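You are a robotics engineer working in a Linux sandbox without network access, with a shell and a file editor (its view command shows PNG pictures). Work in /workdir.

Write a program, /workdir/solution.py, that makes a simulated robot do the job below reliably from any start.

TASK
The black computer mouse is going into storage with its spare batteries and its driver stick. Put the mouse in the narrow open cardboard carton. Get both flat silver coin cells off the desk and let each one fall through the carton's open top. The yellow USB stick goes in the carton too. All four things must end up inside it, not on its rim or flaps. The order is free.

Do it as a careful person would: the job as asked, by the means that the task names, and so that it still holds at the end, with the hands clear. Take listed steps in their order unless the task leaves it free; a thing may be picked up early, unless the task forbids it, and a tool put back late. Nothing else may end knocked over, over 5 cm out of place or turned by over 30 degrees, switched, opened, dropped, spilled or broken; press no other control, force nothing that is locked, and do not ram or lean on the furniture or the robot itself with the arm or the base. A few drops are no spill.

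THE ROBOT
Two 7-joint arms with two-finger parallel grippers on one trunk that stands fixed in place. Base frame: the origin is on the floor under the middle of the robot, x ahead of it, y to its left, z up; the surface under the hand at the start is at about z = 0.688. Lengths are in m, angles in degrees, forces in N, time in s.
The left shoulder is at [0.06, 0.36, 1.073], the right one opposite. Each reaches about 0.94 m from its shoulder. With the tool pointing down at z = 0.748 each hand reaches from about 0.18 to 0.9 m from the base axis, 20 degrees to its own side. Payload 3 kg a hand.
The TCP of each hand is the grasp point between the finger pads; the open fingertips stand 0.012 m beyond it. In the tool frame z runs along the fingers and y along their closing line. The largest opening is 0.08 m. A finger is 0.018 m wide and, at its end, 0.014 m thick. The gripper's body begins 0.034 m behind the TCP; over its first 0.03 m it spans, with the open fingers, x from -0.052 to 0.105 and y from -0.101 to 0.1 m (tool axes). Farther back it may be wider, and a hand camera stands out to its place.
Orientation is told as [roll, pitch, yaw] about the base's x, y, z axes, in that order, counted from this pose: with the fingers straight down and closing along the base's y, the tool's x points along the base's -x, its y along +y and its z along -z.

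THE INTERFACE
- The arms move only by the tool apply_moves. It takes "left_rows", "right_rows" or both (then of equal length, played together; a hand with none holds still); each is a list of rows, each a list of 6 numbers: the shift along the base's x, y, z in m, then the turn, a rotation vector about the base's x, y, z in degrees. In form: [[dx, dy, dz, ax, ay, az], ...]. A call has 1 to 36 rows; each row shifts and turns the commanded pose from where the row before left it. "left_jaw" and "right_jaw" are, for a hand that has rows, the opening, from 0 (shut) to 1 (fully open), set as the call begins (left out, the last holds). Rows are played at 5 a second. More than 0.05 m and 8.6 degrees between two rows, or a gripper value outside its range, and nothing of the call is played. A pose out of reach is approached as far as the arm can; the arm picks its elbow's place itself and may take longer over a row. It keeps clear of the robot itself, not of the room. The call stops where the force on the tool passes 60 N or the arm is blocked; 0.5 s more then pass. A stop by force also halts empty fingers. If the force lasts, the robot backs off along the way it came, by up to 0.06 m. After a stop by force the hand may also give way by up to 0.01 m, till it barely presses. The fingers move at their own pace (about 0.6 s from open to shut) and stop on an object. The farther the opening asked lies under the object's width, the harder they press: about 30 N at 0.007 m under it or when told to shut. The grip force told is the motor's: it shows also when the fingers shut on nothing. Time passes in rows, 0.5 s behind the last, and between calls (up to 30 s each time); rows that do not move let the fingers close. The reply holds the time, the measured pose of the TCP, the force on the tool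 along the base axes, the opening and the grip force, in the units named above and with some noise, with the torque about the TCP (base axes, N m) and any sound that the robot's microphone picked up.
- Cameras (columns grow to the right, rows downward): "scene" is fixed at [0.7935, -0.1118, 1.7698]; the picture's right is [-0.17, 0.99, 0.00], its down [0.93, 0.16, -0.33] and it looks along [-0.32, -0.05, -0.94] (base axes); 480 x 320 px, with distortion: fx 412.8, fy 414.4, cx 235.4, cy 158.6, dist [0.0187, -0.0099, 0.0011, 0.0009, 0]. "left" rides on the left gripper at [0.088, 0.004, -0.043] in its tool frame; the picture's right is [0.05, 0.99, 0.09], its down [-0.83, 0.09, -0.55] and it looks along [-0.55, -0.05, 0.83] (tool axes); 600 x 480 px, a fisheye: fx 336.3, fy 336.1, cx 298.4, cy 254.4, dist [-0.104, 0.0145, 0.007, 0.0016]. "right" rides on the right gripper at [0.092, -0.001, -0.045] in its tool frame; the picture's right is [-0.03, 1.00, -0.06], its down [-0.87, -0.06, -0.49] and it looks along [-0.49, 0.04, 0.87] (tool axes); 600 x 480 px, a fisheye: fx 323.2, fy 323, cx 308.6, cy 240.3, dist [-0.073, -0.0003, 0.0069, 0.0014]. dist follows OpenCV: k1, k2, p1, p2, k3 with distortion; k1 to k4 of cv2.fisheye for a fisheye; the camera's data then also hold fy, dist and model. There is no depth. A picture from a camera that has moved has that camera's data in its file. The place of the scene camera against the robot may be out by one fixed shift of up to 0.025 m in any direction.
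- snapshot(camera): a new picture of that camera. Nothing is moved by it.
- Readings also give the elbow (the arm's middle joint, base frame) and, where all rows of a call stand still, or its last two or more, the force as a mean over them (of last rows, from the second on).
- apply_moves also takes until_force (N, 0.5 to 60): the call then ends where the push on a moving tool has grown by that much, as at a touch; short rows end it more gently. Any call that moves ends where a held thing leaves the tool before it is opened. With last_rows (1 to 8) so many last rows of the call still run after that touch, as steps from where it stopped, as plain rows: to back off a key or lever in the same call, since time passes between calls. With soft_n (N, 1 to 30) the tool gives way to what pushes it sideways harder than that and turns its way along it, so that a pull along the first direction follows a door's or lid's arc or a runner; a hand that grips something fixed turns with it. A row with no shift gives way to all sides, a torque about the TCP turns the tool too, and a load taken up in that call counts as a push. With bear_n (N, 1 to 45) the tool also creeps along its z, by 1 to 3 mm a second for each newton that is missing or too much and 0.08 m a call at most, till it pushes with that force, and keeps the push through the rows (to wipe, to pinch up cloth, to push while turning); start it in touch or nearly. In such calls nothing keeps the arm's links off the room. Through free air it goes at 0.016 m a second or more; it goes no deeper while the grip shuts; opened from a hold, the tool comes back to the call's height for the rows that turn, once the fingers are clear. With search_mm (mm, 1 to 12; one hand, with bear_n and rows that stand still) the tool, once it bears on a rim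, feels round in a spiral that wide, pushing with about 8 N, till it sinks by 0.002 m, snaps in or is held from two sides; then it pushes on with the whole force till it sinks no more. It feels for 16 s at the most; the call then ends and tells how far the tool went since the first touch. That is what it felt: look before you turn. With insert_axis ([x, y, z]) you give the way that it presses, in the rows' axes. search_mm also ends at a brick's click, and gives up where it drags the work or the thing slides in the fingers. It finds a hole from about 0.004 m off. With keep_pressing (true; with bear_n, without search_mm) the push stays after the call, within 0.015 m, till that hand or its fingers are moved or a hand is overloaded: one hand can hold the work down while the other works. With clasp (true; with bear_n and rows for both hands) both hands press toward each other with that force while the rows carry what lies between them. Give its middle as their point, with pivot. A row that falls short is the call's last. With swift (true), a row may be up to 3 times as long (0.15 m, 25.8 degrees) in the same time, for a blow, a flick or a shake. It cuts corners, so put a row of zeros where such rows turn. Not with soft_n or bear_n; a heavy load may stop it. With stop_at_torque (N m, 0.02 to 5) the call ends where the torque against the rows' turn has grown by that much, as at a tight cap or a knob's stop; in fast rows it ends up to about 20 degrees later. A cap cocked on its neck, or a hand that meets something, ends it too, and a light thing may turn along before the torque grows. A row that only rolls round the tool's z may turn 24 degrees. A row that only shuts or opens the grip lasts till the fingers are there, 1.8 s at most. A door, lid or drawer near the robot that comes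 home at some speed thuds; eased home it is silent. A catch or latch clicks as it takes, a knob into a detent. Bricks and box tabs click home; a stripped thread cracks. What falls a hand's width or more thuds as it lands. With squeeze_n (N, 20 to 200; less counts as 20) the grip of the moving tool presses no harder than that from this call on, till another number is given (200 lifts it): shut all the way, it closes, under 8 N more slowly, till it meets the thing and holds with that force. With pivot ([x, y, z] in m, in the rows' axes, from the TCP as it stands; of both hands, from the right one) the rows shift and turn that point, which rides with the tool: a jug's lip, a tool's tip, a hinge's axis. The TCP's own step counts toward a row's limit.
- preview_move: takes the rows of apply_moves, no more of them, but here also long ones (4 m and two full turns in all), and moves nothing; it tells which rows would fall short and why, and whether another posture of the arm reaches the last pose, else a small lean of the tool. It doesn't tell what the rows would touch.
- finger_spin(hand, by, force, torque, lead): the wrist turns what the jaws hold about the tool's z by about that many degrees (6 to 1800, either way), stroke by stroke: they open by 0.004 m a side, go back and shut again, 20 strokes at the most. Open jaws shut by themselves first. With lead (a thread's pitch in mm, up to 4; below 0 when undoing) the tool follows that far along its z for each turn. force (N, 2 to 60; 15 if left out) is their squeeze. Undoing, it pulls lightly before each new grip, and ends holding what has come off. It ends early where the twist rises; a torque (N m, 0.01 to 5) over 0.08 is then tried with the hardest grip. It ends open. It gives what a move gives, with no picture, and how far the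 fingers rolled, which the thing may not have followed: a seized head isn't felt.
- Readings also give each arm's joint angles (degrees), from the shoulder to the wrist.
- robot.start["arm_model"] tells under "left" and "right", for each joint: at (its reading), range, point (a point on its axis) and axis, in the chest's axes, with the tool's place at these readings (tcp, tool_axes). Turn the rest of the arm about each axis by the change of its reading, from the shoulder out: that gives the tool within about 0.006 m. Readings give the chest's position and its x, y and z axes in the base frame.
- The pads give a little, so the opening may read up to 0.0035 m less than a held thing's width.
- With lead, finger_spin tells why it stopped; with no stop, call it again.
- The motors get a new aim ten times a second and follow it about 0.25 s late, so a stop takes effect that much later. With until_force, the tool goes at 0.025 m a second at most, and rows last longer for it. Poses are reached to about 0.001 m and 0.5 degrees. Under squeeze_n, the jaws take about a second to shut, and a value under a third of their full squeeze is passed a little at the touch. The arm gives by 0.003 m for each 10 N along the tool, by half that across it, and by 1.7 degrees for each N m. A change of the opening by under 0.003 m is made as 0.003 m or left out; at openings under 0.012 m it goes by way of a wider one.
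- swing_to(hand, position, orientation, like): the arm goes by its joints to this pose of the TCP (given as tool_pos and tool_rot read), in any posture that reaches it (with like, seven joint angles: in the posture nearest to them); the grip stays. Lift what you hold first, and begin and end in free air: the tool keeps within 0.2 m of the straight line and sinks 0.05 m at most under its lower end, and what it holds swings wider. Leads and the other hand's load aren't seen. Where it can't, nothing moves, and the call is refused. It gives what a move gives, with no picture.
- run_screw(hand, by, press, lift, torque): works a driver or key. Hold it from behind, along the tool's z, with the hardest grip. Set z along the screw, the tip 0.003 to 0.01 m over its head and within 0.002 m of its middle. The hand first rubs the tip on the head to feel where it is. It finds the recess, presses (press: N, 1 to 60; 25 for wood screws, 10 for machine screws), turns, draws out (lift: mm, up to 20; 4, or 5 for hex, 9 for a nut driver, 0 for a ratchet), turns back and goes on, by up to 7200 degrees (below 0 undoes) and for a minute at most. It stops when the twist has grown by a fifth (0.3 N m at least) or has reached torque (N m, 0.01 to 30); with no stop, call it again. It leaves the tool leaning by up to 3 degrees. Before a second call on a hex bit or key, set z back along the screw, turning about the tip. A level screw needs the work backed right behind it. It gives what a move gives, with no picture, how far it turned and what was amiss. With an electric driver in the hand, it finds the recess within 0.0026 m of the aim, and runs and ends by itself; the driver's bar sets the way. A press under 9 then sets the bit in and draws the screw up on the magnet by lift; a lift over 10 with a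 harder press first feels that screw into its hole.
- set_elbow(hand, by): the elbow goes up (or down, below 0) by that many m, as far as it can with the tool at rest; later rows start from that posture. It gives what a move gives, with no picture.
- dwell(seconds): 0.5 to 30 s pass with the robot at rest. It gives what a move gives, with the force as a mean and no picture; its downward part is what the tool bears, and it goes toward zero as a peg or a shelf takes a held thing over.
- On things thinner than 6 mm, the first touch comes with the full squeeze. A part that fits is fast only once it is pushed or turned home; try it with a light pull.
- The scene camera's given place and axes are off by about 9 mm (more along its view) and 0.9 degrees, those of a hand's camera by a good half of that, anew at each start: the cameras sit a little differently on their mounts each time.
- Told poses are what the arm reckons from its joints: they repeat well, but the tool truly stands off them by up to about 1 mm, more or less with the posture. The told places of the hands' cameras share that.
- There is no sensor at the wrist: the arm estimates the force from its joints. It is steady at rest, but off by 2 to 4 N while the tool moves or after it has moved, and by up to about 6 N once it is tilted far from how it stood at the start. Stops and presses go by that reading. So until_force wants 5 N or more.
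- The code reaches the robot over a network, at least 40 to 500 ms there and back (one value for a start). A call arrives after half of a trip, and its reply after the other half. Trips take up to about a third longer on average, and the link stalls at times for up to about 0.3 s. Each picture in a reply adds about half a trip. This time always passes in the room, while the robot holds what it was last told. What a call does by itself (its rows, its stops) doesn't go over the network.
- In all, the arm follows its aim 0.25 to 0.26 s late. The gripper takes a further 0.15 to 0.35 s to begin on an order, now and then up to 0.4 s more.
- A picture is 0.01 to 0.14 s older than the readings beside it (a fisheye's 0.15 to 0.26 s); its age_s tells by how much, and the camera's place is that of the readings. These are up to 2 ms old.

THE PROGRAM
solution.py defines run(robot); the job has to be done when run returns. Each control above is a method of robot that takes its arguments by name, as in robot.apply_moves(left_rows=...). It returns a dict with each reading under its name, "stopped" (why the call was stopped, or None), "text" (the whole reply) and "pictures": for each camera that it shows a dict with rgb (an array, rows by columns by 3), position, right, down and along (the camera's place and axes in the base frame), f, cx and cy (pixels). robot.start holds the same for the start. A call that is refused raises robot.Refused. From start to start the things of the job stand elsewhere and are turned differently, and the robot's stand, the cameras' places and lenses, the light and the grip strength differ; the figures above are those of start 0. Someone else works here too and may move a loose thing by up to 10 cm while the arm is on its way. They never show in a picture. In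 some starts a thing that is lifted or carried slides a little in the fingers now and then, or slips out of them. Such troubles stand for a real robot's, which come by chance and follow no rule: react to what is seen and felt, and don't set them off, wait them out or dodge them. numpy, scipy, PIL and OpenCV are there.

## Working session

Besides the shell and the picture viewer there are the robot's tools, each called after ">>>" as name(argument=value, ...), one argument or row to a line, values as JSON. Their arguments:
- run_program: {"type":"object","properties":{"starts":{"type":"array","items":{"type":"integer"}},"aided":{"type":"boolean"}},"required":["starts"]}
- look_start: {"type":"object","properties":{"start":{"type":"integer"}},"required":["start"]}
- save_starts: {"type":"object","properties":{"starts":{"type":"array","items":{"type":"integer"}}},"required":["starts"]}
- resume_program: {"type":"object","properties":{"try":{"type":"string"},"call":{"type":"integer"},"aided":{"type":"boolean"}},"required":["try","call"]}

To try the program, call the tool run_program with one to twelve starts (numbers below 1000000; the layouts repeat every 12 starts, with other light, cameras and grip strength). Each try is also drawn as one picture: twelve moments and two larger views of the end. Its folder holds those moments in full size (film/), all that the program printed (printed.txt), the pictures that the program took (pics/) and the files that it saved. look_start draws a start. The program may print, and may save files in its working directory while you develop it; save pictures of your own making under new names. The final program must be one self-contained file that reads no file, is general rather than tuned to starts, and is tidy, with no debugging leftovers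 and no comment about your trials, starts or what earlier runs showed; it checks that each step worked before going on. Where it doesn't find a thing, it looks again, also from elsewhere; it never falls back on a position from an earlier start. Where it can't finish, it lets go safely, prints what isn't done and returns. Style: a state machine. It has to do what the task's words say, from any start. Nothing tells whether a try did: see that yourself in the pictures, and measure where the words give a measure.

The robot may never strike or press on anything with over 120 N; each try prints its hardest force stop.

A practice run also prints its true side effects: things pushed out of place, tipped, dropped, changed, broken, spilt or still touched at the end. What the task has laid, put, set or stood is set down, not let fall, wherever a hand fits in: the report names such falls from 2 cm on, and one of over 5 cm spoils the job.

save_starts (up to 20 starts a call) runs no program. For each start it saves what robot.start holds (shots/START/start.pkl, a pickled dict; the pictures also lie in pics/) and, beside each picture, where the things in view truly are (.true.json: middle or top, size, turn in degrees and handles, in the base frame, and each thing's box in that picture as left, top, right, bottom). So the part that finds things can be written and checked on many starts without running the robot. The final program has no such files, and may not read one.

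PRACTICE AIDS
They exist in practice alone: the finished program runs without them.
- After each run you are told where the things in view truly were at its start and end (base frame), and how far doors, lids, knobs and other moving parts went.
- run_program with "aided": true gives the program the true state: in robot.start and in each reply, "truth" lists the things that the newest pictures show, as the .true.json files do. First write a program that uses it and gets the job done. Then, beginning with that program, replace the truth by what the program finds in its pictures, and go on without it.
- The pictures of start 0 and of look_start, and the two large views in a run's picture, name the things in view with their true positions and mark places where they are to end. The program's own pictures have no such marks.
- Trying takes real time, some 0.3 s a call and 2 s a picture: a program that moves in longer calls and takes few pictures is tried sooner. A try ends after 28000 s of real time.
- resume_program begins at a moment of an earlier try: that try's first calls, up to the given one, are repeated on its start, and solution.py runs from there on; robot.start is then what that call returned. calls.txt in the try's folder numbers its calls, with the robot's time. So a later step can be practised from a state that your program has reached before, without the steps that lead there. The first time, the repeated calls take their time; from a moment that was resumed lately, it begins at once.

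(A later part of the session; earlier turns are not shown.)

```bash
cd /workdir && cat dev/src/30_room.py dev/src/40_hand.py
```

```text
# ---------------------------------------------------------------- obstacles

def raised_points(views, centre, half, desk):
    """Plane-sweep stereo: the tops of low things, where at least three views agree on an edge."""
    cell, coarse, window = 0.002, 8, (7, 7)
    greys = [np.dstack([np.sqrt(cv2.GaussianBlur(v.rgb.mean(2, dtype=np.float32), (0, 0), 0.8) + 10), v.valid])
             for v in views]
    heights, layers = np.arange(-0.012, 0.075, 0.004), []
    for height in heights:
        grid = plane_grid(centre, half, cell * coarse, desk + height)
        total = squares = count = 0
        for view, grey in zip(views, greys):
            uv = cv2.resize(view.project(grid).astype(np.float32), None, fx=coarse, fy=coarse)
            value, seen = cv2.split(cv2.remap(grey, uv, None, cv2.INTER_LINEAR))
            seen = (cv2.blur(seen, window) > 0.99).astype(np.float32)
            value -= cv2.blur(value, window)
            value *= seen / np.sqrt(cv2.blur(value ** 2, window) + 0.2 ** 2)
            total, squares, count = total + value, squares + value ** 2, count + seen
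        layers.append((cv2.blur(total ** 2 - squares, window) / np.maximum(count * (count - 1), 7))[::3, ::3])
    best = np.argmax(layers, 0)
    sure = (np.max(layers, 0) > 0.6) & (heights[best] > 0.014) & (best < len(heights) - 1)
    rows, cols = np.nonzero(ndimage.binary_opening(sure, np.ones((2, 2))))
    corner = grid[0, 0, :2] - (coarse - 1) / 2 * cell
    return np.c_[corner + 3 * cell * np.c_[rows, cols], desk + heights[best[rows, cols]]]


def dark_hull(views, centre, desk):
    """Space carving: the skin of the tall black things round a place, which no view can see through."""
    cell = 0.006
    space = np.array([plane_grid(centre, 0.22, cell, z) for z in desk + np.arange(0.075, 0.31, cell)])
    dark, sightings = np.ones(space.shape[:3], bool), 0
    for view in views:
        uv = view.project(space)
        seen = bilinear(view.valid, uv) > 0.99
        shade = cv2.medianBlur((view.rgb / view.white).max(2), 3)
        dark &= ~seen | (bilinear(shade, uv) < 0.3)
        sightings = sightings + seen
    solid = ndimage.binary_opening(dark & (sightings >= 4), np.ones((3, 3, 3)))
    return space[solid & ~ndimage.binary_erosion(solid)]


def between(poses, spacing):
    """The poses along the straight pieces of a path, from its end back to its start."""
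    yield poses[-1]
    for a, b in zip(poses[::-1], poses[-2::-1]):
        step = a.step_to(b)
        count = 1 + int((np.linalg.norm(step[:3]) + 0.002 * np.linalg.norm(step[3:])) / spacing)
        yield from (a.stepped(step * (k + 1) / count) for k in range(count))


def box_distances(pose, boxes, points, reach=0.02):
    """Each point's distance from the nearest of the boxes that ride on a pose, up to the reach."""
    local = pose.into(points)
    near = ((local > boxes[:, 0].min(0) - reach) & (local < boxes[:, 1].max(0) + reach)).all(1)
    outside = np.maximum(np.maximum(boxes[:, 0] - local[near, None], local[near, None] - boxes[:, 1]), 0)
    distances = np.full(len(points), reach)
    distances[near] = np.minimum(np.sqrt((outside ** 2).sum(2).min(1)), reach)
    return distances


class Room:
    """What the robot keeps clear of: the desk, exactly known shapes and roughly seen points.

    Its costs grow as the clearance shrinks, and are infinite at a collision."""

    def __init__(self, desk, exact, rough):
        self.desk, self.exact, self.rough = desk, exact, rough
        self.tree = cKDTree(np.vstack([exact, rough]))

    def hand_cost(self, poses, boxes):
        corners = np.vstack([box_corners(*box) for box in boxes[FINGER_BOXES:]])
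        exact, rough, lowest = 0.02, np.full(len(self.rough), 0.02), 0.02
        for pose in poses:
            lowest = min(lowest, pose.out(corners)[:, 2].min() - self.desk)
            exact = min(exact, box_distances(pose, boxes, self.exact).min(initial=1))
            if min(lowest, exact) < 0.002:
                return np.inf
            rough = np.minimum(rough, box_distances(pose, boxes, self.rough))
        if (rough == 0).sum() > 60:
            return np.inf
        return (80 * (1 - exact / 0.02) ** 3 + 40 * (1 - lowest / 0.02) ** 3
                + 10 * np.sqrt(((1 - rough / 0.02) ** 3).sum()))

    def arm_costs(self, arm, postures):
        centres, radii = arm.links(postures)
        clear = np.minimum(self.tree.query(centres, distance_upper_bound=0.12)[0], centres[..., 2] - self.desk - 0.02)
        clear = (clear - radii).min(1)
        return np.where(clear < -0.01, np.inf, 100 * np.maximum(1 - clear / 0.045, 0) ** 2)


# ---------------------------------------------------------------- planning

Route = namedtuple("Route", "cost poses opening posture", defaults=(None, None, None))
SWIVELS = (0, -25, 25, -45, 45, -60, 60)


def best_route(arm, options, room, boxes):
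    """The cheapest of the routes that the arm can follow without a collision, with its first posture.

    boxes gives the hand's shape for an opening."""
    options = sorted(options, key=lambda option: option.cost)
    best = Route(np.inf)
    for first in range(0, len(options), 40):
        batch = [option for option in options[first:first + 40] if option.cost < best.cost]
        if not batch:
            break
        ends = [option.poses[k] for option in batch for _ in SWIVELS for k in (0, -1)]
        postures, slack = arm.solve(ends, np.tile(np.repeat(SWIVELS, 2), len(batch)))
        for option, q, spare in zip(batch, postures.reshape(len(batch), -1, 2, 7),
                                    slack.reshape(len(batch), -1, 2).min(2)):
            usable = (spare > 3) & (np.abs(q[:, 0, 3:] - q[:, 1, 3:]).max(1) < 80)
            if not usable.any() or option.cost >= best.cost:
                continue
            way = np.linspace(q[:, 0], q[:, 1], 7)
            costs = (np.where(usable, option.cost, np.inf) + 0.3 * np.abs(SWIVELS) + 2 * np.maximum(15 - spare, 0)
                     + room.arm_costs(arm, way.reshape(-1, 7)).reshape(7, -1).max(0))
            if costs.min() < best.cost:
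                total = costs.min() + room.hand_cost(between(option.poses, 0.015), boxes(option.opening))
                if total < best.cost:
                    best = option._replace(cost=total, posture=q[costs.argmin(), 0])
    return best


def downward(yaw, pitch=0.0, roll=0.0):
    """Tool axes with the fingers down. The camera stands opposite the yaw; a pitch above zero raises it."""
    return turn(Z, yaw) @ turn(X, roll) @ turn(Y, pitch) @ TOOL_DOWN


def pinch_options(thing, cruise):
    """Routes down to a flat thing; leaning fingers meet it with their lowest corner."""
    narrow = thing.WIDTH * thing.scale + 0.014
    if isinstance(thing, Cell):
        grips = [(yaw, 0, narrow) for yaw in np.arange(-180, 180, 7.5)]
    else:
        along = heading(thing.pose.R[:, 0])
        grips = [(along + yaw, roll, narrow) for yaw in (0, 180) for roll in (0, 5, -5)]
        grips += [(along + yaw, 0, MAX_OPENING) for yaw in (90, -90)]
    for (yaw, roll, opening), pitch in itertools.product(grips, (0, 8, -8, 15, -15, 22, -21, -25, -28, -31, 30, -34, 38)):
        R = downward(yaw, pitch, roll)
        corner = np.array([-np.clip(pitch / 20, -1, 1) * (PAD_HALF - 0.002), 0, TIP])
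        drop = np.abs(R[2]) @ [PAD_HALF, opening / 2 + 0.008, TIP]
        goal = Pose(thing.pose.p - R @ corner, R).at_height(thing.pose.p[2] + drop)
        near, middle = goal @ Pose(-0.03 * Z), goal @ Pose(-0.09 * Z)
        cost = abs(pitch) + 4 * abs(roll) + 0.03 * abs(wrap(yaw)) + 1000 * (opening - narrow)
        yield Route(cost, [middle.at_height(cruise), middle, near, goal], opening)


def button_options(mouse, cruise):
    """Routes down to a grip across the mouse, at the rear end of its buttons."""
    grip = [Mouse.BUTTONS[0] * mouse.scale + 0.002, 0, 0.012 * mouse.scale + TIP]
    inward = unit([-0.2, -np.sign(mouse.pose.p[1]), 0])
    for yaw, pitch, roll, aside in itertools.product((0, 180), (0, 8, -8, 16), (0, 3, -3), (0, 0.06)):
        goal = mouse.pose @ Pose(grip, downward(yaw, pitch, roll))
        near, middle = goal.shifted(0.035 * Z), goal.shifted(0.09 * Z + aside * inward)
        cost = abs(pitch) + 5 * abs(roll) + 50 * aside + yaw
        yield Route(cost, [middle.at_height(cruise), middle, near, goal], MAX_OPENING)


def nose_grip(giver):
    """The second hand's grip on the held mouse, in its frame: from the nose, just short of the first hand's fingers."""
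    mouse = giver.load
    pads = mouse.pose.into(box_corners(*giver.boxes()[0]))
    return Pose([pads[:, 0].max() + 0.0035 + TIP, 0, 0.019 * mouse.scale], downward(180, -90))


def lowest_clear_pose(pose, up, boxes, points, margin):
    """The pose to which the hand can come down along a line without nearing the points."""
    local, way = pose.into(points)[:, None], np.where(np.abs(up @ pose.R) < 1e-6, 1e-6, up @ pose.R)
    a, b = (local - boxes[:, 0] + margin) / way, (local - boxes[:, 1] - margin) / way
    first, last = np.minimum(a, b).max(2), np.maximum(a, b).min(2)
    return pose.shifted(up * last[first < last].max(initial=0))


def release_options(carton, hand):
    """Routes that lower the hand's load into the carton as deep as the hand fits; leaning hands go in slantwise."""
    opening = min(hand.width + 0.009, MAX_OPENING)
    load, boxes = hand.load.points, hand.boxes(opening)
    rim = np.linspace(CARTON_EDGES[:, 0], CARTON_EDGES[:, 1], 3).reshape(-1, 3)
    rim = carton.place(np.unique(rim[rim[:, 2] > Carton.RIM - 0.001], axis=0))
    half_mouth = np.array([Carton.FLAP[0], Carton.TUCK[1]]) * carton.scale - 0.001
    for yaw, forward, along in itertools.product(range(0, 360, 15), (-8, 0, 8, 16, 28), range(-48, 49, 8)):
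        R = turn(Y, along) @ turn(X, forward) @ downward(yaw)
        up = np.array([np.tan(np.radians(0.55 * along)), 0, 1])
        spread = load @ R.T
        shadow, heights = spread - spread[:, 2:] * up, spread[:, 2]
        play = (half_mouth - np.ptp(shadow, axis=0)[:2] / 2).min()
        if play < 0.002:
            continue
        on_floor = carton.pose @ Pose((0.015 - heights.min()) * up - (shadow.min(0) + shadow.max(0)) / 2, R)
        up = carton.pose.R @ up
        goal = lowest_clear_pose(on_floor, up, boxes, rim, 0.007)
        above = goal.shifted(up * max(carton.top + 0.02 - heights.min() - goal.p[2], 0.03))
        fall, behind_lid = goal.p[2] + heights.mean() - carton.pose.p[2], max(R[1, 0], 0)
        cost = 1000 * fall + 200 * max(1 - play / 0.016, 0) ** 2 + np.hypot(forward, along) + 30 * behind_lid
        yield Route(cost, [above, goal], opening)


def set_down_options(hand, desk, cruise):
    """Routes that put the hand's load on the desk, as near as can be to where it was picked up."""
    opening, load = min(hand.width + 0.009, MAX_OPENING), hand.load.points
    for place in plane_grid(hand.origin, 0.08, 0.04, desk).reshape(-1, 3):
        for yaw, pitch in itertools.product(range(-90, 91, 45), range(-30, 46, 15)):
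            heights = load @ downward(yaw, pitch)[2]
            goal = Pose(place - heights.min() * Z, downward(yaw, pitch))
            cost = 3000 * np.ptp(heights) + 300 * gap(place, hand.origin) + 0.1 * abs(yaw)
            yield Route(cost, [goal.at_height(cruise - heights.min()), goal], opening)


# ---------------------------------------------------------------- moving the hands

class Setback(Exception):
    """A step did not work out as planned."""


def rows_between(start, end, speed):
    """Rows for a straight move that starts and ends softly."""
    step = start.step_to(end)
    size = max(np.linalg.norm(step[:3]) / (speed / 5), np.linalg.norm(step[3:]) / min(8, 3 + 30 * speed), 0.1)
    count = int(np.ceil(size + 2 * min(1, size)))
    pace = np.minimum(np.minimum(np.arange(count) + 1, count - np.arange(count)), 3)
    return np.outer(pace / pace.sum(), step)


class Hand:
    """One arm with its gripper. Both hands share the dict of latest readings."""

    def __init__(self, name, robot, readings):
        self.name, self.robot, self.readings = name, robot, readings
        chest = Pose(readings["chest position"], np.transpose(readings["chest axes"]))
        self.arm = Kinematics(readings["arm_model"][name], chest)
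        self.side = float(np.sign(self.arm.shoulder[1]))
        self.lens = self.pose.inverse() @ self.view(readings).pose
        self.load = None            # the held thing, placed in the tool frame
        self.origin = None          # the free place on the desk that it came from
        self.lost = None            # a thing that has slipped out, where it left the fingers
        self.way_back = []          # poses that lead back to free air, the nearest last

    def reading(self, key):
        return np.array(self.readings[f"{self.name}_{key}"], float)

    @property
    def pose(self):
        lean = Rotation.from_euler("xyz", self.reading("tool_rot"), degrees=True)
        return Pose(self.reading("tool_pos"), lean.as_matrix() @ TOOL_DOWN)

    @property
    def width(self):
        return float(self.reading("width"))

    @property
    def posture(self):
        return self.reading("joint angles")

    def view(self, reply):
        return View(self.name, reply["pictures"][self.name], self.pose, self.width)

    def boxes(self, opening=None):
        """The bare hand at that opening; without one, the hand as it is now, with its load."""
        boxes = hand_boxes(self.width if opening is None else opening, self.lens.p)
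        if opening is None and self.load:
            return np.vstack([boxes, [(self.load.points.min(0), self.load.points.max(0))]])
        return boxes

    def call(self, control, **arguments):
        """Runs one of the robot's controls and gives the reason why it stopped, if it did."""
        try:
            self.readings.update(getattr(self.robot, control)(**arguments))
        except self.robot.Refused as refusal:
            return f"refused: {refusal}"
        self.check_grip()
        return self.readings["stopped"]

    def check_grip(self):
        if not self.load:
            return
        gone = "left the tool" in (self.readings["stopped"] or "")
        if gone or self.width < 0.6 * self.load.GRIP_RANGE[0] * self.load.scale:
            self.lost, self.load = self.load.carried(self.pose), None
            raise Setback(f"the {self.lost.NAME} slipped out of the fingers")

    def check_arrival(self, target, stopped, tolerance=0.004):
        step = self.pose.step_to(target)
        if np.linalg.norm(step[:3]) > tolerance or np.linalg.norm(step[3:]) > 750 * tolerance:
            raise Setback(f"the {self.name} hand fell short of its aim ({stopped or 'out of reach'})")

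    def play(self, rows, opening=None, **options):
        if opening is not None:
            options[f"{self.name}_jaw"] = float(np.clip(opening / MAX_OPENING, 0, 1))
        for first in range(0, len(rows), 36):
            options[f"{self.name}_rows"] = np.asarray(rows[first:first + 36]).tolist()
            stopped = self.call("apply_moves", **options)
            if stopped:
                return stopped
        return None

    def move(self, target, speed=0.2, opening=None, **options):
        return self.play(np.vstack([rows_between(self.pose, target, speed), np.zeros(6)]), opening, **options)

    def reach(self, target, speed, opening=None, **options):
        self.check_arrival(target, self.move(target, speed, opening, **options))

    def swing_along(self, postures, target):
        """Swings through a chain of postures to the target; a piece that is refused is done in rows."""
        for posture, pose in zip(postures[1:], self.arm.poses(postures)[1:-1] + [target]):
            lean = Rotation.from_matrix(pose.R @ TOOL_DOWN).as_euler("xyz", degrees=True)
            stopped = self.call("swing_to", hand=self.name, position=pose.p.tolist(), orientation=lean.tolist(),
                                like=posture.tolist())
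            if stopped and stopped.startswith("refused"):
                stopped = self.move(pose)
            self.check_arrival(pose, stopped, 0.004 if pose is target else 0.03)

    def back_out(self):
        """Returns to free air along the way that it came."""
        path = [self.pose] + [pose for pose in reversed(self.way_back) if pose.p[2] > self.pose.p[2] + 0.002]
        if path[1:]:
            self.play(np.vstack([rows_between(a, b, np.clip(1.5 * np.linalg.norm(b.p - a.p), 0.04, 0.15))
                                 for a, b in zip(path, path[1:])]))
        self.way_back = []

    def set_opening(self, opening, **options):
        self.play(np.zeros((6, 6)), opening, **options)

    def grip(self, thing, squeeze):
        """Shuts on a thing and checks the hold by the opening."""
        opening = self.width
        self.set_opening(0, squeeze_n=squeeze)
        if not thing.GRIP_RANGE[0] < self.width / thing.scale < thing.GRIP_RANGE[1]:
            self.set_opening(opening)
            raise Setback(f"the {self.name} hand missed the {thing.NAME}")
        self.load = thing.carried(self.pose.inverse())

    def let_go(self, opening):
        self.load = None
        self.set_opening(opening)
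```

```bash
cd /workdir && cat dev/src/45_place.py dev/src/50_job.py
```

```text
# ---------------------------------------------------------------- the workplace

class Workplace:
    """What is known of the desk and of what stands on it, and the means to get about and to look there."""

    # places of the TCP for an overview (x, outward y, outward yaw, pitch); the last is where a hand waits
    STATIONS = ((0.5, 0.44, -35, 12), (0.55, 0.22, 0, 22), (0.53, 0.04, 35, 4), (0.42, 0.4, 10, 0))

    def __init__(self, robot):
        self.robot = robot
        readings = dict(robot.start)
        self.hands = [Hand(name, robot, readings) for name in HANDS]
        self.overview_height = float(np.mean([hand.pose.p[2] for hand in self.hands]))
        self.desk = self.overview_height - 0.45         # a first guess, till it is measured
        self.carton = None
        self.floor_shade = 0.0                          # how light the carton's floor was at the last look
        self.clutter = self.tall_clutter = np.zeros((0, 3))
        self.survey = Survey()
        for hand in self.hands:
            self.survey.add(hand.view(robot.start), self.desk)

    # ---- getting about

    def other(self, hand):
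        return self.hands[1 - self.hands.index(hand)]

    def hand_for(self, place):
        return min(self.hands, key=lambda hand: gap(hand.arm.shoulder, place + 0.15 * Y))

    @property
    def packing_hand(self):
        return self.hand_for(self.carton.pose.p)

    @property
    def cruise_height(self):
        return self.carton.top + 0.05

    def room(self, *things, give=(0, 0, 0)):
        """The obstacles, with these things among them and with the carton shifted by as much as it may give."""
        card = self.carton.surface(0.004) + give if self.carton else np.zeros((0, 3))
        return Room(self.desk, np.vstack([card] + [thing.points for thing in things]),
                    np.vstack([self.clutter, self.tall_clutter]))

    def plan(self, hand, options, where, rooms=None):
        """The best of the routes in the first of the rooms that has a free one."""
        options = list(options)
        for room in rooms or [self.room()]:
            route = best_route(hand.arm, options, room, hand.boxes)
            if route.poses:
                return route
        raise Setback(f"the {hand.name} hand finds no free way {where}")

    def best_way(self, hand, posture, *things):
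        """The chain of postures to that one which keeps clearest of the room, and its cost."""
        room, rated = self.room(*things), []
        for way in hand.arm.ways(hand.posture, posture):
            fine = np.linspace(way[:-1], way[1:], 12)[1:].reshape(-1, 7)
            cost = room.hand_cost(hand.arm.poses(fine), hand.boxes()) + 0.6 * room.arm_costs(hand.arm, fine).max()
            rated.append((way, cost + 10 * len(rated)))
        return min(rated, key=lambda pair: pair[1])

    def go_to_station(self, hand, x, y, yaw, pitch, shift=(0, 0, 0)):
        pose = Pose([x, hand.side * y, self.overview_height], downward(hand.side * yaw, pitch)).shifted(shift)
        if np.linalg.norm(hand.pose.step_to(pose) * [1, 1, 1, 0.001, 0.001, 0.001]) > 0.01:
            hand.swing_along(self.best_way(hand, hand.arm.solve([pose], [0])[0][0])[0], pose)

    def park(self, hand):
        """Takes a hand out of the other's way, to where it has the carton in sight."""
        x, y, yaw, pitch = self.STATIONS[-1]
        if self.carton:
            yaw, pitch = hand.side * heading(self.carton.pose.p - [x - 0.1, hand.side * y, 0]), -15
        self.go_to_station(hand, x, y, yaw, pitch)

    def travel(self, hand, route, *things):
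        """Goes to the start of a route, by way of the waiting place if the direct way is not free."""
        way, cost = self.best_way(hand, route.posture, *things)
        if cost > 70:
            self.park(hand)
            way, cost = self.best_way(hand, route.posture, *things)
        if cost > 100:
            raise Setback(f"the way of the {hand.name} hand is not free")
        hand.swing_along(way, route.poses[0])

    # ---- looking

    def look(self, hand):
        hand.call("dwell", seconds=0.5)
        return self.survey.correct(hand.view(self.robot.snapshot(camera=hand.name)))

    def look_round(self, hand, target, offsets):
        """Pictures of the target from these offsets, as far as the camera gets there or near."""
        views = []
        for eye in target + np.array(offsets):
            options = []
            for yaw, pitch, back in itertools.product(range(-180, 180, 30), (-25, -10, 5, 20), (0, 0.05, 0.1, 0.16)):
                R, place = downward(yaw, pitch), eye + back * unit(hand.arm.shoulder + 0.2 * Z - eye)
                askew = np.degrees(np.arccos(unit(target - place) @ R @ hand.lens.R @ unit([0, -0.15, 1])))
                if askew < 28:
                    options.append(Route(askew + 0.15 * abs(yaw) + 1000 * back, [Pose(place - R @ hand.lens.p, R)]))
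            route = best_route(hand.arm, options, self.room(), hand.boxes)
            if route.poses:
                self.travel(hand, route)
                views.append(self.past_loads(self.look(hand)))
        return views

    def past_loads(self, view):
        """The view without what the hands hold."""
        for hand in self.hands:
            if hand.load:
                view = view.without(hand.pose.out(hand.load.points))
        return view

    def take_overview(self, shift):
        views = []
        for hand in self.hands:
            self.park(hand)
        for hand, station in itertools.product(self.hands, self.STATIONS):
            self.go_to_station(hand, *station, shift)
            views.append(self.look(hand))
        return views

    def look_round_carton(self, first):
        ring = [0.17 * level(first + angle) + 0.42 * Z for angle in (0, 90, 180, 270)]
        self.park(self.other(self.packing_hand))
        return self.look_round(self.packing_hand, self.carton.pose.p, ring)

    # ---- making sense of the pictures

    def measure(self, views):
        """Calibrates the cameras, then finds the desk, the carton and whatever else stands about."""
        for view in views:
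            self.survey.add(view, self.desk)
        self.survey.adjust()
        views, cloud = self.survey.views, self.survey.cloud
        if desk_height(cloud) is None:
            raise Setback("the desk is not to be seen")
        self.desk = desk_height(cloud)
        for view in views:
            self.hands[HANDS.index(view.hand)].lens = view.tool.inverse() @ view.pose
        for side in (1, -1):
            centre = np.array([0.7, 0.25 * side, self.desk])
            carton, support = find_carton(sorted(views, key=lambda v: gap(v.pose.p, centre))[:5], self.desk, centre, 0.4)
            if support > 0.7:
                break
        else:
            raise Setback("the carton is not to be seen")
        clutter = np.vstack([cloud[(cloud[:, 2] > self.desk + 0.07) & (cloud[:, 0] > 0.7)]] + [
            raised_points([v for v in views if v.pose.p[1] * side > -0.1], [0.65, 0.39 * side], 0.4, self.desk)
            for side in (1, -1)])
        self.carton, self.clutter = carton, clutter[~carton.covers(clutter, 0.025)]

    def find(self, kind, views, centre, half):
        """Things of a kind that lie on the desk outside the carton, each with its score."""
        views = [view.without(self.carton.points) for view in views]
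        found = kind.find(views, centre, half, self.desk, self.carton.scale) if views else []
        return [(thing, score) for thing, score in found if not self.carton.covers(thing.pose.p)]

    def follow(self, thing, views, half, least):
        """The thing as the views show it now, if it is still about there."""
        found = [other for other, score in self.find(type(thing), views, thing.pose.p, half) if score > least]
        return min(found, key=lambda other: gap(other.pose.p, thing.pose.p), default=None)

    def map_round_mouse(self, mouse, views):
        """Adds the tall things near the mouse to the obstacles, and takes the mouse itself from them."""
        hull = dark_hull(views + [v for v in self.survey.views if v.hand == views[0].hand], mouse.pose.p, self.desk)
        self.tall_clutter = hull[np.linalg.norm(hull - mouse.pose.p, axis=1) > 0.11]

    def clear_place(self, mouse):
        self.clutter = self.clutter[(np.abs(mouse.own(self.clutter)[:, :2]) > (0.07, 0.048)).any(1)]

    def check_carton(self, *views):
        supports = [edge_support(self.carton, [self.past_loads(view)], 1.5) for view in views]
        log("   carton support", np.round(supports, 2))
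        if max(supports) < 0.3:
            raise Setback("the carton is no longer where it was")

    def locate_carton(self):
        """Looks at the carton from close by, and for it if it has been moved."""
        hand, views = self.packing_hand, []
        self.park(self.other(hand))
        toward = heading(hand.arm.shoulder - self.carton.pose.p)
        for swing in (-50, 50, 0):
            offset = 0.2 * level(toward + swing) + (0.37 if hand.load else 0.3) * Z
            views += self.look_round(hand, self.carton.place(0.09 * Z), [offset])
            carton = refine_carton(self.carton, views, scale_sigma=0.003)
            if len(views) >= 2 and edge_support(carton, views) > 0.72:
                break
        else:
            carton, support = find_carton(views, self.desk, self.carton.pose.p, 0.2, [self.carton.scale])
            if support < 0.65:
                raise Setback("the carton is not to be seen")
        log("   carton located", round(edge_support(carton, views), 2), self.carton.pose.step_to(carton.pose))
        self.carton = carton

    def look_into_carton(self):
        """Counts what is to be seen on the carton's floor. The mouse shows by darkening it."""
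        self.park(self.other(self.packing_hand))
        above = (self.cruise_height + 0.07 - self.desk) * Z - 0.005 * self.carton.pose.R[:, 1]
        contents = Counter()
        for view in self.look_round(self.packing_hand, self.carton.pose.p, [above]):
            carton = refine_carton(self.carton, [view], (20, 12, 6, 4, 3, 2), 0.001)
            floor = carton.place(plane_grid((0, 0), 1, 0.05, 0.003) * [0.062, 0.028, 1])
            colours = cv2.blur(view.colours(floor)[0] / view.white, (5, 3)) + 0.004
            warmth, shade = np.log(colours[..., 0] / colours[..., 2]), colours.mean(2)
            cells = Cell.find([view], carton.pose.p, 0.09, self.desk + 0.003, carton.scale)
            contents[Cell] = sum(1 for cell, score in cells if score > Cell.CERTAIN and carton.covers(cell.pose.p))
            contents[Stick] = int(np.mean(warmth > np.median(warmth) + 0.5) > 0.025)
            contents[Mouse] = int(np.mean(shade < 0.7 * self.floor_shade) > 0.4 and edge_support(carton, [view]) > 0.5)
            log("   inside", contents[Cell], np.round([np.mean(warmth > np.median(warmth) + 0.5), np.mean(shade < 0.7 * self.floor_shade), edge_support(carton, [view])], 3))
            self.floor_shade = shade
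        return contents

    def refit_load(self, holder, *views):
        """Corrects the mouse's place in the fingers by what the views show, and gives it as it is in the room."""
        held, fits = holder.load.carried(holder.pose), []
        for x, z, tilt in itertools.product((0, -0.008), (0, -0.008), (0, -0.2, 0.2)):
            fit = fit_shape(Mouse(held.pose.nudged([x, 0, z, 0, tilt, 0]), held.scale), views,
                            [0.004, 0.001, 0.004, 0.02, 0.1, 0.02, 0.002], (14, 9, 5, 3))
            fits.append((fit, edge_support(fit, views)))
            if fits[-1][1] > 0.72:
                break
        mouse, support = max(fits, key=lambda pair: pair[1])
        if support > 0.55:
            holder.load = mouse.carried(holder.pose.inverse())
        log("   refit", mouse.place([0, 0, .0185]), round(np.degrees(np.arccos(mouse.pose.R[2, 2]))), np.round(mouse.pose.into(holder.pose.p) * 1e3), round(support, 2), len(fits))
        return holder.load.carried(holder.pose)


# ---------------------------------------------------------------- the job

class State(Enum):
    SURVEY = auto()         # calibrate the cameras, find the desk and the carton
    SEARCH = auto()         # look anew for things that are missing
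    CHOOSE = auto()         # decide what comes next
    INSPECT = auto()        # take a close look at it
    PICK = auto()
    HAND_OVER = auto()      # regrip the mouse by its nose, so that it goes in tail first
    RELEASE = auto()
    VERIFY = auto()         # see whether it has ended up inside
    RECOVER = auto()
    SET_DOWN = auto()       # put down what cannot be packed as it is held
    FINISH = auto()
    END = auto()


Lead = namedtuple("Lead", "thing promise")      # where a thing may lie; the promise is above zero if it surely does


class Job:
    """The state machine. Each state is a method that gives the next state or raises Setback."""

    WANTED = Counter({Stick: 1, Cell: 2, Mouse: 1})
    PATIENCE = 10           # setbacks with one thing before it is given up

    def __init__(self, robot):
        self.place = Workplace(robot)
        self.leads = []
        self.thing = self.hand = None       # what is being dealt with, and by which hand
        self.handed_over = False
        self.tries_with_hold = 0
        self.let_in = Counter()             # things that have left the fingers over the carton's mouth
        self.packed = Counter()             # things that are known to be inside
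        self.setbacks = Counter()
        self.visits = Counter()

    def run(self):
        state = State.SURVEY
        while state is not State.END:
            self.visits[state] += 1
            try:
                state = getattr(self, f"do_{state.name.lower()}")()
            except Setback as setback:
                print(f"{state.name.lower()}: {setback}")
                state = self.after_setback(state)
        for kind, count in (self.WANTED - self.packed).items():
            print(f"Not done: {count} {kind.NAME} is not in the carton.")

    def after_setback(self, state):
        self.setbacks[type(self.thing)] += 1
        if state is State.FINISH or sum(self.setbacks.values()) > 6 * self.PATIENCE:
            return State.END
        if state is State.SURVEY:
            return State.SURVEY if self.visits[state] < 3 else State.FINISH
        return State.RECOVER

    def given_up(self, kind):
        return self.setbacks[kind] >= self.PATIENCE * self.WANTED[kind]

    def kinds_due(self):
        """What is to be packed next. The mouse goes in last, since it would hide the rest."""
        missing = [kind for kind in self.WANTED - self.packed if not self.given_up(kind)]
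        return [kind for kind in missing if kind is not Mouse] or missing

    def collect_leads(self, views):
        self.leads = [Lead(thing, score - kind.CERTAIN) for kind in self.WANTED - self.packed
                      for thing, score in self.place.find(kind, views, *kind.SEARCH_AREA)]

    def forget_leads(self, place):
        self.leads = [lead for lead in self.leads if gap(lead.thing.pose.p, place) > 0.012]

    # ---- the states

    def do_survey(self):
        retries = self.visits[State.SURVEY] - 1
        self.place.measure(self.place.take_overview(0.025 * retries * level(130 * retries)))
        self.collect_leads(self.place.survey.views)
        return State.CHOOSE

    def do_search(self):
        self.setbacks.update(3 * self.kinds_due())
        angle = 40 * self.visits[State.SEARCH]
        self.collect_leads(self.place.take_overview(0.03 * level(angle)) + self.place.look_round_carton(angle))
        # what went in at the mouth and is nowhere outside lies hidden in the carton
        outside = Counter(type(lead.thing) for lead in self.leads if lead.promise > 0)
        self.packed |= self.let_in & (self.WANTED - outside)
        return State.CHOOSE

    def do_choose(self):
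        if not self.kinds_due():
            return State.FINISH
        leads = [lead for lead in self.leads if type(lead.thing) in self.kinds_due()]
        if not leads:
            return State.SEARCH
        lead = max(leads, key=lambda lead: lead.promise)
        self.leads.remove(lead)
        self.thing = lead.thing
        return State.INSPECT

    def do_inspect(self):
        place, guess = self.place, self.thing
        spot = guess.pose.at_height(place.desk).p
        if isinstance(guess, Mouse):
            self.hand = place.other(place.packing_hand)
            offsets = np.array([(-0.1, -0.14, 0.42), (0.04, 0.02, 0.48), (-0.08, 0.17, 0.5), (-0.24, 0.07, 0.48),
                                (-0.1, 0.03, 0.46)]) * [1, self.hand.side, 1]
        else:
            self.hand = place.hand_for((spot + place.carton.pose.p) / 2)
            away = heading(place.carton.outward(spot))
            offsets = [0.08 * level(away + swing) + (place.cruise_height - place.desk + 0.07) * Z for swing in (-55, 55)]
        place.park(place.other(self.hand))
        views = place.look_round(self.hand, spot, offsets)
        seen = [Lead(thing, score - kind.CERTAIN) for kind in self.kinds_due()
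                for thing, score in place.find(kind, views, spot, 0.2) if score > kind.CERTAIN]
        for lead in seen:
            self.forget_leads(lead.thing.pose.p)
        self.leads += seen
        self.thing = min((lead.thing for lead in seen if type(lead.thing) is type(guess)),
                         key=lambda thing: gap(thing.pose.p, spot), default=None)
        if self.thing is None:
            return State.CHOOSE
        self.forget_leads(self.thing.pose.p)
        if isinstance(guess, Mouse):
            place.map_round_mouse(self.thing, views)
            place.clear_place(guess)
            place.clear_place(self.thing)
        return State.PICK

    def do_pick(self):
        place, hand, thing = self.place, self.hand, self.thing
        is_mouse = isinstance(thing, Mouse)
        options = button_options(thing, place.desk + 0.4) if is_mouse else pinch_options(thing, place.cruise_height)
        others = [lead.thing for lead in self.leads if lead.promise > 0]
        # to get at a thing that lies right against the carton, the hand may ease the carton aside a little
        rooms = [place.room(*others, give=-give * place.carton.outward(thing.pose.p)) for give in (0, 0.007, 0.014)]
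        route = place.plan(hand, options, f"to the {thing.NAME}", rooms)
        above, middle, near, goal = route.poses
        place.travel(hand, route)
        hand.way_back = [above]
        hand.reach(middle, 0.12, route.opening)
        seen = self.sight(thing, 0.006)
        shift = (seen.pose.p - thing.pose.p) * [0.7, 0.7, 0]
        thing, near, goal = thing.carried(Pose(shift)), near.shifted(shift), goal.shifted(shift)
        hand.way_back += [middle, near]
        hand.reach(near, 0.06)
        self.sight(thing, 0.005)
        if is_mouse:
            hand.reach(goal, 0.02, until_force=6)
        else:
            hand.reach(goal.shifted(0.007 * Z), 0.02, until_force=6)
            hand.play(np.tile([0, 0, -0.001, 0, 0, 0], (14, 1)), until_force=5)
        hand.grip(thing, 20 if isinstance(thing, Cell) else 40)
        hand.origin, self.handed_over, self.tries_with_hold = thing.pose.p, False, 0
        hand.back_out()
        return State.HAND_OVER if is_mouse else State.RELEASE

    def sight(self, thing, tolerance):
        view = self.place.look(self.hand)
        if isinstance(thing, Mouse):
            seen = fit_shape(thing, [view], [0.004, 0.004, 0.0005, 0.002, 0.002, 0.05, 0.002], (14, 9, 5, 3))
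            support = edge_support(seen, [view])
            log("   track", seen.pose.p, round(heading(seen.pose.R[:, 0]), 1), round(support, 2), round(seen.scale, 3))
            seen = seen if support > 0.4 else None
        else:
            seen = self.place.follow(thing, [view], 0.05, thing.LIKELY)
        if seen is None or gap(seen.pose.p, thing.pose.p) > tolerance:
            raise Setback(f"the {thing.NAME} is no longer where it was")
        return seen

    def do_hand_over(self):
        place, giver = self.place, self.hand
        taker = place.other(giver)
        place.park(taker)
        for x, y, yaw in itertools.product((0.5, 0.44), (0.08, 0.0), (90, 110)):
            meeting = Pose([x, taker.side * y, place.cruise_height + 0.05], turn(Z, taker.side * yaw) @ turn(Y, -45))
            grip = meeting @ nose_grip(giver)
            offer = best_route(giver.arm, [Route(0, [meeting @ giver.load.pose.inverse()])], place.room(), giver.boxes)
            fetch = best_route(taker.arm, [Route(0, [grip @ Pose(-0.08 * Z), grip], MAX_OPENING)], place.room(), taker.boxes)
            if offer.cost + fetch.cost < 60:
                break
        else:
            raise Setback("the hands find no place to meet")
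        place.travel(giver, offer)
        place.travel(taker, fetch, giver.load.carried(giver.pose))
        taker.way_back = [taker.pose]
        taker.reach(grip @ Pose(-0.05 * Z), 0.04, MAX_OPENING)
        mouse = place.refit_load(giver, place.look(taker), place.look(giver))
        grip = mouse.pose @ nose_grip(giver)
        taker.reach(grip @ Pose(-0.03 * Z), 0.06)
        taker.reach(grip, 0.025, until_force=6)
        taker.grip(mouse, 40)
        taker.way_back, taker.origin = [], meeting.p
        self.hand, self.handed_over, self.tries_with_hold = taker, True, 0
        giver.way_back = [giver.pose @ Pose(-0.15 * Z), giver.pose @ Pose(-0.05 * Z)]
        giver.let_go(MAX_OPENING)
        giver.back_out()
        place.refit_load(taker, place.look(taker), place.look(giver))
        return State.RELEASE

    def do_release(self):
        place, hand = self.place, self.hand
        watcher = place.other(hand)
        place.park(watcher)
        route = place.plan(hand, release_options(place.carton, hand), "into the carton")
        above, goal = route.poses
        place.travel(hand, route)
        view = place.look(hand)
        place.check_carton(view, place.look(watcher))
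        if isinstance(hand.load, Mouse):
            planned = hand.load.carried(hand.pose)
            if np.abs(place.refit_load(hand, view).points - planned.points)[:, :2].max() > 0.005:
                raise Setback("the mouse has shifted in the fingers")
        hand.way_back = [above]
        hand.reach(goal, 0.025, until_force=6)
        place.check_carton(place.look(watcher))
        hand.let_go(route.opening)
        self.let_in[type(self.thing)] += 1
        self.thing = type(self.thing)(place.carton.pose, self.thing.scale)
        hand.back_out()
        return State.VERIFY

    def do_verify(self):
        kind = type(self.thing)
        inside = min(self.place.look_into_carton()[kind], self.let_in[kind])
        if inside <= self.packed[kind]:
            return State.INSPECT
        self.packed[kind], self.thing = inside, None
        return State.CHOOSE

    def do_recover(self):
        place = self.place
        for hand in place.hands:
            hand.back_out()
        if self.thing is None:
            return State.CHOOSE
        kind, hand = type(self.thing), self.hand
        if hand.lost:
            self.thing, hand.lost = hand.lost, None
            if not place.carton.covers(self.thing.pose.p, 0.06):
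                return State.INSPECT
            self.let_in[kind] += 1
            return State.VERIFY
        if not hand.load:
            self.leads.append(Lead(self.thing, 0.0))
            self.thing = None
            return State.CHOOSE
        self.tries_with_hold += 1
        if self.tries_with_hold > 3 or self.given_up(kind):
            return State.SET_DOWN
        if kind is Mouse and not self.handed_over:
            return State.HAND_OVER
        place.locate_carton()
        return State.RELEASE

    def do_set_down(self):
        place, hand = self.place, self.hand
        place.park(place.other(hand))
        route = place.plan(hand, set_down_options(hand, place.desk, place.cruise_height), "down to the desk")
        above, goal = route.poses
        place.travel(hand, route)
        hand.way_back = [above]
        hand.move(goal.shifted(-0.006 * Z), 0.02, until_force=5)
        self.thing = hand.load.carried(hand.pose)
        hand.let_go(route.opening)
        return State.RECOVER

    def do_finish(self):
        for hand in self.place.hands:
            self.place.park(hand)
        return State.END


def run(robot):
    Job(robot).run()
```

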